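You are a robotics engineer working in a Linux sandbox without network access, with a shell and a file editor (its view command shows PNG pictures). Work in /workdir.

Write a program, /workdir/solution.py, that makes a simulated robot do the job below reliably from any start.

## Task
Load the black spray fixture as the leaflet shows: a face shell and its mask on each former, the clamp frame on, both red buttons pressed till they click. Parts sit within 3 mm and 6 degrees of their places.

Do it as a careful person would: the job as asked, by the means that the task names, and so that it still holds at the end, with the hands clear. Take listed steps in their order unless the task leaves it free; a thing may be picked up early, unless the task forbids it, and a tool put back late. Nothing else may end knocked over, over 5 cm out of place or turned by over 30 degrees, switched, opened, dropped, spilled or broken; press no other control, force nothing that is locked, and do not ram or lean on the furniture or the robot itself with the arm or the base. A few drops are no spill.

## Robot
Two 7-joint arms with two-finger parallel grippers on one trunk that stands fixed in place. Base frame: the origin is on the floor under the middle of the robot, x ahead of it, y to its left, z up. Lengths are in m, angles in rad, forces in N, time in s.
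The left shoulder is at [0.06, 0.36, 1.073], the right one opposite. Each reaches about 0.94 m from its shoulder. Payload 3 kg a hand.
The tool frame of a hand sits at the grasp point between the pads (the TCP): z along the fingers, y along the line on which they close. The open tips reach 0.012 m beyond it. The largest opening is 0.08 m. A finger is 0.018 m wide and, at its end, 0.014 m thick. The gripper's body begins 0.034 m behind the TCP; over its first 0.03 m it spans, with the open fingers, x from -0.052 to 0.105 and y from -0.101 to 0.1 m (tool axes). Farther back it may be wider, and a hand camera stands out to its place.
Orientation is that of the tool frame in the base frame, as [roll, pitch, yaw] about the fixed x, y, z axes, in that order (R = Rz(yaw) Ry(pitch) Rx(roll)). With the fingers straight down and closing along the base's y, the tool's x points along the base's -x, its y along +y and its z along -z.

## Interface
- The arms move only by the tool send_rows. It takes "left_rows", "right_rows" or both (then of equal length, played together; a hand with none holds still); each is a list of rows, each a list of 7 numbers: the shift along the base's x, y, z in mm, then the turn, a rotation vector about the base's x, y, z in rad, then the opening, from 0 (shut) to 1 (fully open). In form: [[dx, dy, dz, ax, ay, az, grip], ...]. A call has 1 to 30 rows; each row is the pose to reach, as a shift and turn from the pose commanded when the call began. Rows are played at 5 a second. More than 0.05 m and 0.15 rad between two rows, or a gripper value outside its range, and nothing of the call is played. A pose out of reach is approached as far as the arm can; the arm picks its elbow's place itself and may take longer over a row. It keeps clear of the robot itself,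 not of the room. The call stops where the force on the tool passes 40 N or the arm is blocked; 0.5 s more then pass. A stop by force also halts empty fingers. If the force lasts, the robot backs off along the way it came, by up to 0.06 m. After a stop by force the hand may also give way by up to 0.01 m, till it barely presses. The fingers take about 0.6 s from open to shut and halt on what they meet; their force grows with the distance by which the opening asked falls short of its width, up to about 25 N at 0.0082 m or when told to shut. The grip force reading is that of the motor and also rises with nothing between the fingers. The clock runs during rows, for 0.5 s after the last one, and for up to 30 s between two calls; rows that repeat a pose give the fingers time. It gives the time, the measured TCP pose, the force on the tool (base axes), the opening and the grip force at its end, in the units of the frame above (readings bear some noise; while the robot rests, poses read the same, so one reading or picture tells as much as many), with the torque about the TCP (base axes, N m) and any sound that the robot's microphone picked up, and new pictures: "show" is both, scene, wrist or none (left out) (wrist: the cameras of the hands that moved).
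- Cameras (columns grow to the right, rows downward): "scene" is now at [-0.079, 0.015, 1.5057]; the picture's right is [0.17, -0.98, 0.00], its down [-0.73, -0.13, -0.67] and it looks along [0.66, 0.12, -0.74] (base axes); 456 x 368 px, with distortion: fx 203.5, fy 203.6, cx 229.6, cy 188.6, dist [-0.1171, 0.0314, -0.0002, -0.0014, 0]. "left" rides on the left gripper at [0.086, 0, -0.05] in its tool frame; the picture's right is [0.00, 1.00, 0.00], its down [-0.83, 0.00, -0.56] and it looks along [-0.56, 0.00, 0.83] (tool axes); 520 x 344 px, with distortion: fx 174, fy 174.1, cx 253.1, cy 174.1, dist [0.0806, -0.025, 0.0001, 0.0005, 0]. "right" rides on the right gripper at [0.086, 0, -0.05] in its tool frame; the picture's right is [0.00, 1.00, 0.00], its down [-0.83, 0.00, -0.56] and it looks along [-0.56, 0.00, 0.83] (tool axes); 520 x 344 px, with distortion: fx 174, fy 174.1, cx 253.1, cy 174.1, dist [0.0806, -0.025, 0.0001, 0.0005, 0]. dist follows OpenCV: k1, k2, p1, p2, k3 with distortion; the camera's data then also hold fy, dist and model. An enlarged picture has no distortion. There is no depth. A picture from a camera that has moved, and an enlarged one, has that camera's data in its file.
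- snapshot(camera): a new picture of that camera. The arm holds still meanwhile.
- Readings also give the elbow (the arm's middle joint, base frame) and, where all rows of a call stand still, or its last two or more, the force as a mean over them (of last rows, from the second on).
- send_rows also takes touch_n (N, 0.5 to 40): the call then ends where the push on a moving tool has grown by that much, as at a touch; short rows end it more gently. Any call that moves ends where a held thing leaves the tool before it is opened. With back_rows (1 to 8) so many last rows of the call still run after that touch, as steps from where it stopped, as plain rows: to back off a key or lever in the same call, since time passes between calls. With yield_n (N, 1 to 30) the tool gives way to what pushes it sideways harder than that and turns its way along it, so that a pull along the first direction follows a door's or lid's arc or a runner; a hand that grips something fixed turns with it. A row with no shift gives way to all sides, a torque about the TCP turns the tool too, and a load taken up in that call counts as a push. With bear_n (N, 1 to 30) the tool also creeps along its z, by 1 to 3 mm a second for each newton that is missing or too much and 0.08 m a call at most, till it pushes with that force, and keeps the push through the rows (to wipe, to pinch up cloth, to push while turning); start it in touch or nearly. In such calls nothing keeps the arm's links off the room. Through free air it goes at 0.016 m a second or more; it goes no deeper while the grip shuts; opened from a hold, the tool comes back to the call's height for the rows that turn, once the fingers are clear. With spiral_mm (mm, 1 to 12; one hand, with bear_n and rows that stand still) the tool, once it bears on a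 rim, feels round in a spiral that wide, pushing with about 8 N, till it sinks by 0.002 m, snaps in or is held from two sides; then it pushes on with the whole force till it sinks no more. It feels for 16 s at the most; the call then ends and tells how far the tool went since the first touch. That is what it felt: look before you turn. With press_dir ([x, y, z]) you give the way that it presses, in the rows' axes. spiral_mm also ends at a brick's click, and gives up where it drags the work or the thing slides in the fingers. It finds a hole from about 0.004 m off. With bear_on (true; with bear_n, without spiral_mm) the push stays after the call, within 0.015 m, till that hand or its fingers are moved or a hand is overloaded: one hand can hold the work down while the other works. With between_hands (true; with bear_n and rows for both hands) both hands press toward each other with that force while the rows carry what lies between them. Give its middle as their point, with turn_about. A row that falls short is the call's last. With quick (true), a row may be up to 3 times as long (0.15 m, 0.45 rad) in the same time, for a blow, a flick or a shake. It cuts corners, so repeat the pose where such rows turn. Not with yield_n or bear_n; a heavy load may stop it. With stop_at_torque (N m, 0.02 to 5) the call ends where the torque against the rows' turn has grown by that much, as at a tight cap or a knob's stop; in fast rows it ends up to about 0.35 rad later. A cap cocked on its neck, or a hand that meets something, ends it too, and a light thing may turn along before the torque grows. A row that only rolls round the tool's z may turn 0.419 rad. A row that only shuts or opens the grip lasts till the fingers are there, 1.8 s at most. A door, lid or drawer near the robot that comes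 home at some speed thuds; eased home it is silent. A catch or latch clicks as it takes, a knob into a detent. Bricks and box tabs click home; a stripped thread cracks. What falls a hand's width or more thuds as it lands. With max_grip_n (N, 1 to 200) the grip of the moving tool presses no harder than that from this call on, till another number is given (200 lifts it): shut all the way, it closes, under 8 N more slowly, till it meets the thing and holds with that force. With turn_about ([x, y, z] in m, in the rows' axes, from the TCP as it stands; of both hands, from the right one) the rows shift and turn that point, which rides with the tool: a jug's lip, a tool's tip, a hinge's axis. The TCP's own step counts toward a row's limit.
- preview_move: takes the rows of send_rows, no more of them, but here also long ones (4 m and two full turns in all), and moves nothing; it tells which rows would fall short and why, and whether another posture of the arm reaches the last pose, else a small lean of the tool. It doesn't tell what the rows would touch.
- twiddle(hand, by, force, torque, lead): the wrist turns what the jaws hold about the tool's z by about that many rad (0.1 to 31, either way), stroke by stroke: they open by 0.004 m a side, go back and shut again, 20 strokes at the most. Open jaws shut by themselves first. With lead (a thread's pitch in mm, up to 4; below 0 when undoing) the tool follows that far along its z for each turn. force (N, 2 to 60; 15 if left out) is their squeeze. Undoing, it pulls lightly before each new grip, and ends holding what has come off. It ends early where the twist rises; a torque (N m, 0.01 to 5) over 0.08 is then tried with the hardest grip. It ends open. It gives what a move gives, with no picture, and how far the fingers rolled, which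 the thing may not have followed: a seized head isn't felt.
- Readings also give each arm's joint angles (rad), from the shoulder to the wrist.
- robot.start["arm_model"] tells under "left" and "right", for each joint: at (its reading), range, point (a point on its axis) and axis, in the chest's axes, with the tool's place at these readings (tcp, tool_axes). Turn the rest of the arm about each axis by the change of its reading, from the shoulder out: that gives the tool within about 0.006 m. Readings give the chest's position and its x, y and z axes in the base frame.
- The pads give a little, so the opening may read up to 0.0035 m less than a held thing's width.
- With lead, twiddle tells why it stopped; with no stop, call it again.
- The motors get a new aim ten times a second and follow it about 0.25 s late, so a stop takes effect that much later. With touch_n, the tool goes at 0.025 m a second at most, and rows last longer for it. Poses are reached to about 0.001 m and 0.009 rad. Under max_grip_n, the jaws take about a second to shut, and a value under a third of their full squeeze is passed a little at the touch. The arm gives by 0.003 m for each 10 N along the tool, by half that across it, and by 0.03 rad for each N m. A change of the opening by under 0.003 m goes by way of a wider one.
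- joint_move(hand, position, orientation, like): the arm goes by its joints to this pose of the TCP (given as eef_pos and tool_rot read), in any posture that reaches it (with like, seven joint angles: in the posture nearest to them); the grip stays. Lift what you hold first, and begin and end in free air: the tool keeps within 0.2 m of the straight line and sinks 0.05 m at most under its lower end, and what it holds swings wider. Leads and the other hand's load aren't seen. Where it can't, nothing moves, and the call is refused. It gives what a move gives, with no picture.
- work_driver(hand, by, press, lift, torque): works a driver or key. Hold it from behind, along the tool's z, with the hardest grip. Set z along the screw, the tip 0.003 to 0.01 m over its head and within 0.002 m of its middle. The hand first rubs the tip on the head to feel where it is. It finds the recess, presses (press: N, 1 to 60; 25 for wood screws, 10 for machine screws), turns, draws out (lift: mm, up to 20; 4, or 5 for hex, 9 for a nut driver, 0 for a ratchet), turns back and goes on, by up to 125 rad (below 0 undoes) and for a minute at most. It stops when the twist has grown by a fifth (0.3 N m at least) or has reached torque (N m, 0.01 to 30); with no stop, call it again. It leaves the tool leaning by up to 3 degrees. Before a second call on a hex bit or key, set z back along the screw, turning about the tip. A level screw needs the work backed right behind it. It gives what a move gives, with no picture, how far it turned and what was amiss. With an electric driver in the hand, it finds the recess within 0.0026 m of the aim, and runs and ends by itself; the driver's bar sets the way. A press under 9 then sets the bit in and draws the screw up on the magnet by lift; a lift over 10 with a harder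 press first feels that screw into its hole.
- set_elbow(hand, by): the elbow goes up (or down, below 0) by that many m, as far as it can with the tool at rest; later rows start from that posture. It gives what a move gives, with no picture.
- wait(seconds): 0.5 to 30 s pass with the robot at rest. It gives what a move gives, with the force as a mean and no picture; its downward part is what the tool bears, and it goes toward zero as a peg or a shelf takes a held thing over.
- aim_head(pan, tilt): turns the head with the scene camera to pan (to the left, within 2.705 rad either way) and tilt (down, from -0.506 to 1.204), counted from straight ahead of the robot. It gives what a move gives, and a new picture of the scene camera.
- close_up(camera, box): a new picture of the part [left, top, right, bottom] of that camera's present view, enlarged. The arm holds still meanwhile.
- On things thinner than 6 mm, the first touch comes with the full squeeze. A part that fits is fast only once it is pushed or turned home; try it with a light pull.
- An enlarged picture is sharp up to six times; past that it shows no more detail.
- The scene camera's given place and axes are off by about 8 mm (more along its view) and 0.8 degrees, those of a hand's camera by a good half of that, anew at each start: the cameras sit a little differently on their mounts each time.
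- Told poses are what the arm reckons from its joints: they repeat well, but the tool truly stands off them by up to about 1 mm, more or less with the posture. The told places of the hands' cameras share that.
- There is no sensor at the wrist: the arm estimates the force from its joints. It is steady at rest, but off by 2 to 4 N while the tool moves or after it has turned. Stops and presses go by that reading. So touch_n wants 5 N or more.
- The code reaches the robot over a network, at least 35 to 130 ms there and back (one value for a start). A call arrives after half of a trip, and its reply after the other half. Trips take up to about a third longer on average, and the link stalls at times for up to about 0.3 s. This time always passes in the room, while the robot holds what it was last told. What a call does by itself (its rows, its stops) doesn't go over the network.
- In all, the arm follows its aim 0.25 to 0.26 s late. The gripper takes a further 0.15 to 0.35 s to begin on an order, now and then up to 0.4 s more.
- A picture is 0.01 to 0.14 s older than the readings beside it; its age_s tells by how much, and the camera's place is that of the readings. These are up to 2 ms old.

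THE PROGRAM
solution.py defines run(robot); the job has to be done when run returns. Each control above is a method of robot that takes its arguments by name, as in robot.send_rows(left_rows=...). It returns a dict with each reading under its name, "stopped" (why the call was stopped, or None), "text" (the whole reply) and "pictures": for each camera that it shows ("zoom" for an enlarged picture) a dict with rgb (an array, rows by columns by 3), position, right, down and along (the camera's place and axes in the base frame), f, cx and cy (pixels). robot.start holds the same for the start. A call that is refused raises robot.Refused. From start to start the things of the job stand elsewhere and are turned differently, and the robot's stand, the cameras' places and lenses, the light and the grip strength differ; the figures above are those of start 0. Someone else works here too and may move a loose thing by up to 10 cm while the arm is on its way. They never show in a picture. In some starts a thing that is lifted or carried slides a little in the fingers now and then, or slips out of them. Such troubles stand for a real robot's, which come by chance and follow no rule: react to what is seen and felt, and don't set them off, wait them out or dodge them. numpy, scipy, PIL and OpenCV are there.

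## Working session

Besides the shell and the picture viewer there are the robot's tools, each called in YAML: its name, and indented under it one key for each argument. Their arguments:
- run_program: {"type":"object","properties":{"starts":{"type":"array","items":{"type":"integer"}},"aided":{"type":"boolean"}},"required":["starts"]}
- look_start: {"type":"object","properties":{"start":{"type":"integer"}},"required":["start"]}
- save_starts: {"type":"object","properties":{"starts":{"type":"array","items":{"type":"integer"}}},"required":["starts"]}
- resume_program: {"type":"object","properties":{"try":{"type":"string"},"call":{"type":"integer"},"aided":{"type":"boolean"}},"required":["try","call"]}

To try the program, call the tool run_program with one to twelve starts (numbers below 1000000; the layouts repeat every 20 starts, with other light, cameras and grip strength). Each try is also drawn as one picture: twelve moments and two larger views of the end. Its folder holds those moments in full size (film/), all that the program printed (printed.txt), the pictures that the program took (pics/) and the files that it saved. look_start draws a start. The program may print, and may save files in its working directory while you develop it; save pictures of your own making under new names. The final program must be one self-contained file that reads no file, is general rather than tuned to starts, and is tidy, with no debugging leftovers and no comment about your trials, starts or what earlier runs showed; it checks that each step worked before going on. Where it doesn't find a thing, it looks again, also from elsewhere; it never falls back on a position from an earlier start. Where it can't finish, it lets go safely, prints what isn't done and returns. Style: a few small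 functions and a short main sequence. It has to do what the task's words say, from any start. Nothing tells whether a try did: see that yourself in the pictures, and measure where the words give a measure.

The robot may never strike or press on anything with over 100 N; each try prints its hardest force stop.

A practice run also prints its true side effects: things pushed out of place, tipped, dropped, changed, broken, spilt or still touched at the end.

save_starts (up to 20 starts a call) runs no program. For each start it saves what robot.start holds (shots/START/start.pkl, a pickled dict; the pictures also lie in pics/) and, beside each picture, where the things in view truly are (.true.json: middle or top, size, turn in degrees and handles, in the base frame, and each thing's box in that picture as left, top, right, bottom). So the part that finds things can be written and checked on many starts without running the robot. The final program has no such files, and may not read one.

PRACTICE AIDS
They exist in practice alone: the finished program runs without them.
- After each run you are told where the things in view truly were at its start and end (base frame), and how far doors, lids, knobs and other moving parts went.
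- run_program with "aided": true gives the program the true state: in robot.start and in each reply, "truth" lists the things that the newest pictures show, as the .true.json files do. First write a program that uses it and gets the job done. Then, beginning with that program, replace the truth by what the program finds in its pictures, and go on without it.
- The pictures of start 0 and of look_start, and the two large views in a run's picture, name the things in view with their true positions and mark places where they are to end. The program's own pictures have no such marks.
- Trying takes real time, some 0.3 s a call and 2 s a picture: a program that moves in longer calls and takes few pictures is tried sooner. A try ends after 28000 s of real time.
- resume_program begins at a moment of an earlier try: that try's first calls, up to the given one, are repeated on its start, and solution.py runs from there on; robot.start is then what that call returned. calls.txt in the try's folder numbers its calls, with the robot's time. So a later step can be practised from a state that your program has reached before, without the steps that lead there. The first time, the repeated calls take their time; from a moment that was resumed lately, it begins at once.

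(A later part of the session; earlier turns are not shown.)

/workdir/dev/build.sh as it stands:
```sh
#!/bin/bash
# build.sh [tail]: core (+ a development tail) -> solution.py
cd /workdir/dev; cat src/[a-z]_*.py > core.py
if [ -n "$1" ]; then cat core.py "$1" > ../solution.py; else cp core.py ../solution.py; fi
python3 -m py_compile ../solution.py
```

```bash
cd /workdir/dev; cat src/f_handle.py src/g_job.py
```

```text
# ---------------------------------------------------------------- handling

GAP = 7 * MM                 # how much wider than a part the open jaws stand
MEETING = (0.45, 0, 0.96)    # where the hands pass a part
PLAY = np.array([3 * MM, 1.5 * MM, 2 * MM, 0.006, 0.05, 0.02])     # of a part between the pads, in the hand's frame


@dataclass(eq=False)
class Hold:
    """A way to take a part from its origin to a goal; hand is the hand's pose in the part's frame."""
    arm: Arm
    part: Part
    grasp: Grasp
    hand: np.ndarray
    origin: np.ndarray
    goal: np.ndarray
    shut: bool = False


def awkwardness(bench, arm, part, hand, opening):
    """The cost of a hand pose at a part, from the room round the hand and the arm's posture."""
    if not arm.reaches(hand):
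        return np.inf
    bulk = hand_bulk(opening)
    room = min(apply(hand, bulk.corners)[:, 2].min() - bench.on_bench(0, 0)[2, 3],
               clearance(bulk, hand, bench.things(but=part)), clearance(bulk, hand, bench.furniture) / 4 - 1.5 * MM)
    if room < 0:
        return np.inf
    return (3 * max(0, 1 - room / (4 * MM)) + 2 * max(0, 0.25 - arm.roll_margin(hand))
            + 10 * max(0, arm.stretch(hand) - 0.62) + 0.15 * abs(yaw_of(hand)))


def choose(bench, parts, goals, use, last):
    """The best way to take one of these parts to one of these goals, or None; the last choice is favoured."""
    best, least = None, np.inf
    for grasp, part, arm in product(sorted(parts[0].kind.grasps, key=lambda g: g.flaw), parts, bench.arms):
        cost = grasp.flaw + 0.3 * (apart(part.pose, arm.at) > 0.3)
        cost -= 1.5 * (last is not None and (arm, part, grasp) == (last.arm, last.part, last.grasp))
        if grasp.use <= use and cost < least:
            cost += awkwardness(bench, arm, part, part.pose @ grasp.pose, grasp.width + GAP)
            for goal in goals:
                if cost < least and (total := cost + awkwardness(bench, arm, part, goal @ grasp.pose, grasp.width + GAP)) < least:
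                    best, least = Hold(arm, part, grasp, grasp.pose, part.pose, goal), total
    return best


def approach(bench, parts, goals, use):
    """Bring a hand just over one of the parts, looking at it on the way; None if no grasp for that use will do."""
    hold, low = None, False
    for _ in range(8):
        hold = choose(bench, parts, goals, use, hold)
        if hold is None:
            return None
        arm, part, hand = hold.arm, hold.part, hold.part.pose @ hold.hand
        bench.hold = hold
        over = apart(inv(hand) @ arm.at, np.eye(4)) < 15 * MM and norm((arm.at - hand)[:3, :3]) < 0.3
        if over and low:
            return hold
        park(bench, *(a for a in bench.arms if a is not arm))
        arm.opening, low = min(hold.grasp.width + GAP, FULL_OPENING), over
        if low:
            arm.go(backed(hand, 24 * MM), step=5 * MM, touch_n=12)
        else:
            travel(bench, arm, backed(hand, 75 * MM))
        views = views_of(bench, arm, part.kind, around(part.kind, part.pose, 20 * MM))
        seen = spot(views, part.kind, resting(bench, part.kind, part.pose), 16 * MM, bench.things(but=part))
        if seen is None:
            raise Trouble(f"a {part.kind.name} is not where it was")
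        if apart(seen, part.pose) < 7 * MM:     # an error of the overview, which its neighbours share
            for other in bench.parts:
                if other is not part and not other.seated and apart(other.pose, seen) < 0.16:
                    other.pose = pose((*(seen - part.pose)[:2, 3], 0)) @ other.pose
        part.pose = seen
    raise Trouble("the hand did not get over a part")


def grip(hold):
    """Lower the hand round the part and shut it."""
    arm, hand = hold.arm, hold.part.pose @ hold.hand
    arm.go(backed(hand, 20 * MM), step=8 * MM)
    if not arm.move(hand, step=2.5 * MM, touch_n=6):
        if (inv(hand) @ arm.at)[2, 3] > 8 * MM:
            raise Trouble(f"a finger met something beside the {hold.part.kind.name}")
        arm.go(backed(arm.at, MM))
    arm.jaws(0)
    if abs(arm.width - hold.grasp.width) > 5 * MM:
        raise Trouble(f"the grip missed the {hold.part.kind.name}")
    hold.hand, hold.shut = backed(hold.hand, (inv(hand) @ arm.at)[2, 3]), True


def carry(bench, hold, goal):
    """Take the held part to a pose, no higher on the way than the things under it demand."""
    arm, cell, origin = hold.arm, 4 * MM, bench.fixture[:2, 3] - 1.0
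    heights = np.full((500, 500), bench.on_bench(0, 0, 19 * MM)[2, 3])     # over mat and paint masks too

    def cells(points):
        return tuple(((points[:, :2] - origin) / cell).astype(int).T)

    for shape, T in bench.things(but=hold.part):
        np.maximum.at(heights, cells(apply(T, shape.points)), apply(T, shape.points)[:, 2])
    heights = maximum_filter(heights, 7)
    outline = hold.part.kind.shape.points
    load = np.vstack([apply(inv(hold.hand), np.vstack([outline, outline * (0.5, 0.5, 1)])), hand_bulk(arm.width).points])
    hands = [arm.at, *arm.path(arm.at, route(bench, arm, goal @ hold.hand), 15 * MM)]
    lows = [T[2, 3] + (heights[cells(apply(T, load))] - apply(T, load)[:, 2]).max() + 5 * MM for T in hands]
    arm.go(*(raised(T, z - T[2, 3]) for T, z in zip(hands, maximum_filter(lows, 3))), goal @ hold.hand, step=16 * MM)


def measure(bench, hold):
    """See how the held part lies to the fixture and correct the grasp to suit; gives the largest change."""
    arm, part, kind = hold.arm, hold.part, hold.part.kind
    guess = arm.at @ inv(hold.hand)
    views = views_of(bench, arm, kind, np.vstack([around(kind, guess, 8 * MM), patch(hold.goal, 0.05, 0.045)]))
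    for view in views:
        others = bench.seated() + [(kind.shape, guess)]
        seen, found = locate(FIXTURE, [view], bench.fixture, (1.5 * MM, MM, 0.003, 0.004), others=others)
        if found < 0.4:
            raise Trouble("the fixture is not in view")
        view.pose = bench.fixture @ inv(seen) @ view.pose

    def held(x):
        return arm.at @ nudge(x) @ inv(hold.hand)

    small, large = (fit(kind.shape, views, lambda x: [inv(v.pose) @ held(x) for v in views], play, widths)[0]
                    for play, widths in ((PLAY, WIDTHS), (PLAY * (2, 1, 2, 3, 3, 5), (6, 5, 4, 3, *WIDTHS))))
    slid = match(views[0], kind.shape, held(large)) > match(views[0], kind.shape, held(small)) + 0.08
    hold.hand = hold.hand @ inv(nudge(large if slid else small))
    part.pose = arm.at @ inv(hold.hand)
    if match(views[0], kind.shape, part.pose) < 0.5:
        raise Trouble(f"the {kind.name} is not in the hand as it was gripped")
    return kind.shape.moved(guess, part.pose)


def lower(hold):
    """Push the lined-up part down to its seat; tells whether it got there."""
    arm, stroke = hold.arm, hold.part.kind.stroke
    home = hold.goal @ hold.hand
    if arm.move(raised(home, stroke - 5 * MM), step=1.2 * MM, touch_n=8):
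        arm.move(raised(home, -1.5 * MM), step=2.5 * MM, touch_n=12)
    return (arm.at - home)[2, 3] < 2 * MM


def release(hold):
    hold.part.pose, hold.shut = hold.arm.at @ inv(hold.hand), False
    hold.arm.jaws(hold.grasp.width + GAP)
    hold.arm.go(backed(hold.arm.at, 35 * MM), step=8 * MM)


def seat(bench, hold):
    """Carry the held part over its place, line it up and put it on."""
    arm, kind = hold.arm, hold.part.kind
    hover = raised(hold.goal, kind.stroke + 7 * MM)
    carry(bench, hold, hover)
    for _ in range(6):
        if measure(bench, hold) < 2.5 * MM:
            arm.settle(raised(hover, -4.5 * MM) @ hold.hand, kind.shape.radius)
            if lower(hold):
                return release(hold)
        arm.go(raised(arm.at, (hover @ hold.hand - arm.at)[2, 3]), hover @ hold.hand, step=4 * MM)
    raise Trouble(f"the {kind.name} did not go on")


def set_down(bench, hold):
    """Put the held part down at its goal on the bench."""
    carry(bench, hold, raised(hold.goal, 16 * MM))
    hold.arm.move(raised(hold.goal, -6 * MM) @ hold.hand, step=2 * MM, touch_n=6)
    release(hold)


def hand_over(bench, hold, place):
    """Pass a part that is held from below to the other hand; gives that hand's hold, bound for the place."""
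    giver, part = hold.arm, hold.part
    taker, side = next(a for a in bench.arms if a is not giver), np.sign(giver.shoulder[1])

    def cost(grasp):      # the less that the hands are twisted against each other, the easier for their wrists
        hand = inv(hold.hand) @ grasp.pose
        room = clearance(hand_bulk(grasp.width + GAP), hand, [(hand_shape(round(giver.width / MM)), np.eye(4))])
        return grasp.flaw + 10 * grasp.use + 100 * (room < 2 * MM) - hand[0, 0]

    grasp = min(part.kind.grasps, key=cost)
    x, y = (inv(hold.hand) @ grasp.pose)[:2, 0]
    give = pose(MEETING, -np.arctan2(y, x) / 2, (-side * SQUARE, 0))
    take = give @ inv(hold.hand) @ grasp.pose
    taken = Hold(taker, part, grasp, grasp.pose, *[place @ pose(yaw=-yaw_of(grasp.pose))] * 2)
    taker.opening = min(grasp.width + GAP, FULL_OPENING)
    for arm, hand in ((giver, give), (taker, take)):
        aside = backed(hand, 0.14)
        travel(bench, arm, pose(aside[:3, 3], yaw_of(aside)))
        arm.go(aside, backed(hand, 0.04 * (arm is taker)))
    guess = giver.at @ inv(hold.hand)
    views = [arm.look(around(part.kind, guess, 15 * MM)) for arm in (giver, taker)]
    part.pose, _ = locate(part.kind.shape, views, guess, (4 * MM, 3 * MM, 0.1, 0.15), (5, 4, 3, 3, *WIDTHS))
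    grip(taken)
    bench.hold = taken
    giver.jaws(hold.grasp.width + GAP)
    giver.go(backed(give, 0.04), backed(give, 0.14), step=0.02)
    park(bench, giver)
    taker.go(pose(taker.at[:3, 3]))
    return taken


def press(bench, button):
    """Push a button down with the shut fingertips till it has clicked."""
    arm = min(bench.arms, key=lambda a: apart(a.at, button.pose))
    top = pose(apply(button.pose, (0, 0, 34 * MM)), yaw_of(arm.at))
    arm.jaws(0)
    travel(bench, arm, raised(top, 10 * MM))
    for force in (18, 32):
        arm.settle(raised(top, 4 * MM), 0)
        arm.move(raised(top, -6 * MM - force * 0.4 * MM), step=1.2 * MM, touch_n=force)
        arm.go(raised(top, 20 * MM), step=0.01)
        if sum(a.clicks for a in bench.arms) > sum(p.seated and p.kind is BUTTON for p in bench.parts):
            return
    raise Trouble("a button did not click")


# ---------------------------------------------------------------- the job

def relay_goals(kind, place):
    """Poses at a place from which a part drops flat, with the grasps to use; upright ones first."""
    yield [place], SEATING
    for tilt in (0, 0.4, np.pi, np.pi - 0.4, 0.8, np.pi - 0.8, np.pi - 1.2, SQUARE):
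        ways = [0] if tilt in FLAT else np.arange(8) * np.pi / 4
        goals = [place @ pose(yaw=yaw) @ pose(tilt=(tilt * np.cos(way), tilt * np.sin(way))) for way in ways for yaw in range(-2, 4)]
        yield [raised(T, place[2, 3] - apply(T, kind.shape.corners)[:, 2].min()) for T in goals], FLIPPING


def relay(bench, parts):
    """Put one of the parts down in the open, if possible upright, so that it can be taken to its place."""
    kind = parts[0].kind
    place = free_spot(bench, kind)
    for goals, use in relay_goals(kind, place):
        if hold := approach(bench, parts, goals, use):
            grip(hold)
            set_down(bench, hand_over(bench, hold, place) if hold.grasp.use == FLIPPING else hold)
            hold.part.pose = flattened(bench, kind, hold.part.pose)
            return [hold.part]
    bench.parts.remove(parts[0])
    raise Trouble(f"no hand can take the {kind.name}")


def fetch(bench, kind, y):
    """Bring a hand over a part that it can seat at this y. One that lies on the fixture goes first."""
    parts = [p for p in bench.loose(kind) if clearance(kind.shape, p.pose, [(FIXTURE, bench.fixture)]) < 20 * MM]
    parts = parts or bench.loose(kind)
    if not parts:
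        raise Trouble(f"no {kind.name} was found")
    for _ in range(4):
        if hold := approach(bench, parts, bench.places(kind, y), SEATING):
            return hold
        parts = relay(bench, parts)
    raise Trouble(f"no hand can take the {kind.name} to its place")


def put_on(bench, kind, y):
    """Put a part of this kind on its place, and see that it sits."""
    hold = fetch(bench, kind, y)
    grip(hold)
    seat(bench, hold)
    views = views_of(bench, hold.arm, kind, around(kind, hold.goal, 10 * MM))
    seen = spot(views, kind, hold.goal, 4 * MM, bench.things(but=hold.part))
    if seen is None or not bench.sits(Part(kind, seen), y):
        raise Trouble(f"the {kind.name} does not sit right")
    hold.part.pose = hold.goal
    return hold.part


def load(bench, kind, y):
    """Do one step of the leaflet; tells whether a part had to be brought for it."""
    there = next((p for p in bench.loose(kind) if bench.sits(p, y)), None)
    part = there or put_on(bench, kind, y)
    if kind is BUTTON:
        press(bench, part)
    part.seated = True
    return there is None


def inspect(bench):
    """See from the head that the parts on the fixture are still there, but for shells under their masks."""
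    park(bench, *bench.arms)
    view = bench.overlook(patch(bench.fixture, 0.07, 0.19))
    seated = [p for p in bench.parts if p.seated]
    for part in seated:
        covered = part.kind is SHELL and sum(apart(p.pose, part.pose) < 10 * MM for p in seated) > 1
        if not covered and match(view, part.kind.shape, part.pose, bench.things(but=part), blur=MM) < 0.35:
            bench.parts.remove(part)
            raise Trouble(f"a {part.kind.name} is no longer in its place")
    bench.latest = overview(bench, bench.overlook)


def let_go(bench):
    """Take the empty hands away, and put back what is held."""
    hold = bench.hold
    if hold:
        hold.shut &= hold.arm.width > 3 * MM
    busy = hold.arm if hold and hold.shut else None
    for arm in bench.arms:
        if arm is not busy and not is_parked(arm):
            arm.jaws(max(arm.opening, arm.width + GAP))
            arm.move(backed(arm.at, 35 * MM), step=0.01)
            park(bench, arm)
    if busy:
        hold.goal = hold.origin
        set_down(bench, hold)
        park(bench, busy)


def work(bench):
    """Do the steps in their order; after a mishap, let go and look for them anew."""
    mishaps = []      # how many steps were left at each
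    while mishaps.count(len(bench.to_do())) < 8:
        try:
            if mishaps or any(map(bench.lacks, KINDS)):
                let_go(bench)
                review(bench)
            for kind, y in bench.to_do():
                if load(bench, kind, y):
                    inspect(bench)
            return
        except (Trouble, bench.robot.Refused) as trouble:
            print("Trouble:", trouble)
            mishaps.append(len(bench.to_do()))
            if bench.hold:
                bench.hold.grasp.flaw += 1


def run(robot):
    bench = Bench(robot)
    try:
        park(bench, *bench.arms)
        find_fixture(bench)
        calibrate(bench)
        find_furniture(bench)
        survey(bench)
        work(bench)
        let_go(bench)
    except (Trouble, robot.Refused) as trouble:
        print("Giving up:", trouble)
    left = [kind.name for kind, _ in bench.to_do()]
    print("Not done: " + ", ".join(left) if left else "The fixture is loaded.")
```

```bash
cd /workdir/dev; cat t_dbg.py quiet.py; cat lg.sh; cat t_dbg.py quiet.py > tail.py; ./build.sh tail.py; ls ../runs | tail -5
```

```text
# ---- development hooks
import time, pickle, os
np.set_printoptions(precision=2,suppress=True,linewidth=170)
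T0=time.time(); os.makedirs('ov',exist_ok=True); NOV=[0]
SHAPES={id(k.shape):k.name for k in KINDS}; SHAPES.update({id(FIXTURE):'fixture',id(TRAYS[0].shape):'tray0',id(TRAYS[1].shape):'tray1',id(BOOTH):'booth',id(LEAFLET):'leaflet'})
def say(*a): print('%4.0f'%(time.time()-T0),*a,flush=True)
def six(D): return '[%s|%s]'%(' '.join('%.1f'%v for v in D[:3,3]/MM),' '.join('%.1f'%v for v in np.degrees(Rotation.from_matrix(D[:3,:3]).as_rotvec())))
def where(T): return '(%.4f %.4f %.4f y%.0f t%.1f)'%(*T[:3,3],np.degrees(yaw_of(T)),np.degrees(norm(tilt_of(T))))
def keep(tag,v,items,others=()):
    NOV[0]+=1
    d=dict(v.__dict__); d['rgb']=v.rgb.astype(np.uint8); d['heed']=np.uint8(v.heed); d['blockers']=[(next((o for o in range(0,82) if hand_shape(o) is s),None),T) for s,T in v.blockers]
    pickle.dump((tag,d,[(SHAPES[id(s)],T) for s,T in items],[(SHAPES[id(s)],T) for s,T in others]),open('ov/%03d_%s.pkl'%(NOV[0],tag),'wb'))
    return NOV[0]
_spot=spot
def spot(views,kind,guess,span,others=()):
    T=_spot(views,kind,guess,span,others)
    n=[keep('spot',view,[(kind.shape,guess if T is None else T)],others) for view in views]
    say(n,'spot',kind.name,'NONE '+where(guess) if T is None else where(T)+' d'+six(inv(guess)@T)+' m%.2f'%min(match(v,kind.shape,T,others) for v in views))
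    return T
_views_of=views_of; LASTV=[None]
def views_of(*a):
    LASTV[0]=_views_of(*a); return LASTV[0]
_measure=measure
def measure(bench,hold):
    g=hold.hand
    try: return _measure(bench,hold)
    finally:
        P=hold.arm.at@inv(hold.hand); sh=hold.part.kind.shape
        n=[keep('meas',v,[(sh,P),(FIXTURE,bench.fixture)],bench.seated()) for v in LASTV[0]]
        say(n,'  meas shift',six(inv(hold.hand)@g),'part-goal',six(inv(hold.goal)@P),'m',' '.join('%.2f/%.2f'%(match(v,sh,P),match(v,FIXTURE,bench.fixture,bench.seated()+[(sh,P)])) for v in LASTV[0]))
_move=Arm.move
def move(self,*g,**o):
    ok=_move(self,*g,**o); r=self.reply
    snd=[l for l in r['text'].split('\n') if any(w in l.lower() for w in ('thud','sound','heard','crack'))]
    if not ok or snd or VERBOSE[0]: say('   move',self.side,'ok' if ok else 'STOP %s'%str(r['stopped']).replace('the force on the tool changed by as much as was asked; the commanded pose now lies on the row\'s line, as far along as the tool got','touch'),'miss',six(inv(g[-1])@self.at),'F',self.force,'w%.1f'%(self.width/MM),snd or '')
    return ok
Arm.move=move; VERBOSE=[0]
_lower=lower
def lower(hold):
    say('  before lower',six(inv(hold.goal)@hold.arm.at@inv(hold.hand)))
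    r=_lower(hold); say('  lower',r,six(inv(hold.goal)@hold.arm.at@inv(hold.hand)),'F',hold.arm.force); return r
_grip=grip
def grip(hold):
    say('grip',hold.part.kind.name,hold.arm.side,'grasp',six(hold.hand),'at',where(hold.part.pose))
    r=_grip(hold); say('  width %.1f'%(hold.arm.width/MM),'clock',hold.arm.reply['clock']); return r
_press=press
def press(*a):
    VERBOSE[0]=1
    try: return _press(*a)
    finally: VERBOSE[0]=0
_load=load; NL=[0]
def load(b,kind,y):
    NL[0]+=1; save_state(b,NL[0]); say('LOAD',NL[0],kind.name,y,'clock',max(a.reply['clock'] for a in b.arms)); return _load(b,kind,y)
_let_go=let_go
def let_go(b):
    save_state(b,'t%d'%NL[0]); say('LETGO clock',max(a.reply['clock'] for a in b.arms),[where(a.at) for a in b.arms]); return _let_go(b)
SH={v:k for k,v in SHAPES.items()}
def save_state(b,name):
    d=dict(F=b.fixture,furn=[T for s,T in b.furniture],corr=[a.correction for a in b.arms],hc=b.head_correction,head={k:v for k,v in b.head.__dict__.items()},parts=[(KINDS.index(p.kind),p.pose,p.seated) for p in b.parts],
           mount=[a.mount for a in b.arms],wide=[a.wide.__dict__ for a in b.arms],sh=[(a.shoulder,a.roll_range) for a in b.arms],clock=max(a.reply['clock'] for a in b.arms))
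    if str(name)[0]=='t': d['latest']=[(T,dict(v.__dict__,rgb=np.uint8(v.rgb),heed=1)) for T,v in b.latest]
    pickle.dump(d,open('state_%s.pkl'%name,'wb'))
def load_state(robot,path):
    d=pickle.load(open(path,'rb')); b=Bench.__new__(Bench); b.robot=robot; b.arms=[]; b.hold=None
    def mk(x): v=View.__new__(View); v.__dict__.update(x); v.heed=1; return v
    r=robot.wait(seconds=0.5)
    for i,side in enumerate(('left','right')):
        a=Arm.__new__(Arm); a.robot,a.side=robot,side; a.shoulder,a.roll_range=d['sh'][i]; a.clicks=0; a.read(r); a.opening=a.width; a.wide=mk(d['wide'][i]); a.mount=d['mount'][i]; a.correction=d['corr'][i]; b.arms.append(a)
    b.head=mk(d['head']); b.head_correction=d['hc']; b.fixture=d['F']; b.furniture=list(zip((BOOTH,LEAFLET),d['furn'])); b.parts=[Part(KINDS[k],T,s) for k,T,s in d['parts']]
    first=os.path.dirname(path)+'/first.pkl'
    b.first=[]
    for T,w in (pickle.load(open(first,'rb')) if os.path.exists(first) else []):
        v=mk(w); v.rgb=np.float32(v.rgb); v.heed=np.float32(w['heed']); b.first.append((T,v))
    b.latest=[]
    for T,w in d.get('latest',()):
        v=mk(w); v.rgb=np.float32(v.rgb); b.latest.append((T,v))
    return b
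_survey=survey
def survey(b):
    _survey(b); pickle.dump([(T,dict(v.__dict__,rgb=np.uint8(v.rgb),heed=np.uint8(v.heed))) for T,v in b.first],open('first.pkl','wb'))
_hand_view=hand_view; HV=[]
def hand_view(*a):
    v=_hand_view(*a); HV.append(v); return v
_identify=identify
def identify(b,kind,views,guesses):
    t=time.time(); T=_identify(b,kind,views,guesses); R=guesses[0] if T is None else T
    ns=[keep('hunt',v,[(kind.shape,R)],b.things()) for v in views]; pickle.dump(guesses,open('ov/guess%03d.pk'%ns[0],'wb'))
    say(ns,'  place','NONE' if T is None else '',where(R),' '.join('%.2f'%match(v,kind.shape,R,b.things()) for v in views),'middle',apply(R,kind.shape.middle)/MM,'%.0f s'%(time.time()-t)); return T
_hunt=hunt
def hunt(b,kind,tiles):
    say('HUNT',kind.name,'hand' if tiles[0][1].blockers else 'head'); return _hunt(b,kind,tiles)
_hints=hints; NH=[0]
def hints(tiles,kind,tilts):
    r=_hints(tiles,kind,tilts)
    if len(tilts)>1: say('  tiles',[keep('tile',v,[(kind.shape,T) for T,w in r[:20] if w is v]) for _,v in tiles])
    return r
_relay=relay
def relay(b,parts): say('RELAY'); return _relay(b,parts)
_hand_over=hand_over
def hand_over(b,hold,place):
    global locate
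    L=locate
    def locate(shape,views,guess,*a,**k):
        T,f=L(shape,views,guess,*a,**k); say([keep('ho',v,[(shape,T)]) for v in views],'  handover fit',six(inv(guess)@T),'%.2f'%f,[round(float(match(v,shape,T)),2) for v in views]); return T,f
    try: return _hand_over(b,hold,place)
    finally: locate=L
_inspect=inspect
def inspect(b):
    global match
    M=match; out=[]; V=[]
    def match(v,shape,*a,**k): r=M(v,shape,*a,**k); out.append('%s %.2f'%(SHAPES[id(shape)][:5],r)); V[:]=[v]; return r
    try: return _inspect(b)
    finally: match=M; say('INSPECT',[keep('insp',v,b.seated()) for v in V],*out)
_choose=choose
def choose(*a):
    t=time.time(); r=_choose(*a)
    if time.time()-t>3: say('  choose took %.0f s'%(time.time()-t))
    return r


import builtins
_log=open('log.txt','w')
def say(*a): builtins.print('%4.0f'%(time.time()-T0),*a,flush=True,file=_log)
def print(*a): say(*a); builtins.print(*[str(x)[:130] for x in a])
#!/bin/bash
# lg.sh RUNPREFIX: mishaps of these tries
for d in /workdir/runs/$1*; do echo "== $(basename $d)"; grep -h "DROP\|Trouble\|  place \|hunted\|RELAY\|handover\|HUNT.*hand\|lower False\|took\|Giving\|Not done\|loaded\|thud" $d/log.txt | sed 's/(the readings are.*measured one//; s/; the commanded pose is now the measured one//; s/stopped in row//' | cut -c1-170 | uniq -f1 | head -${2:-40}; done
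031_start215
031_start216
031_start217
031_start218
031_start219
```

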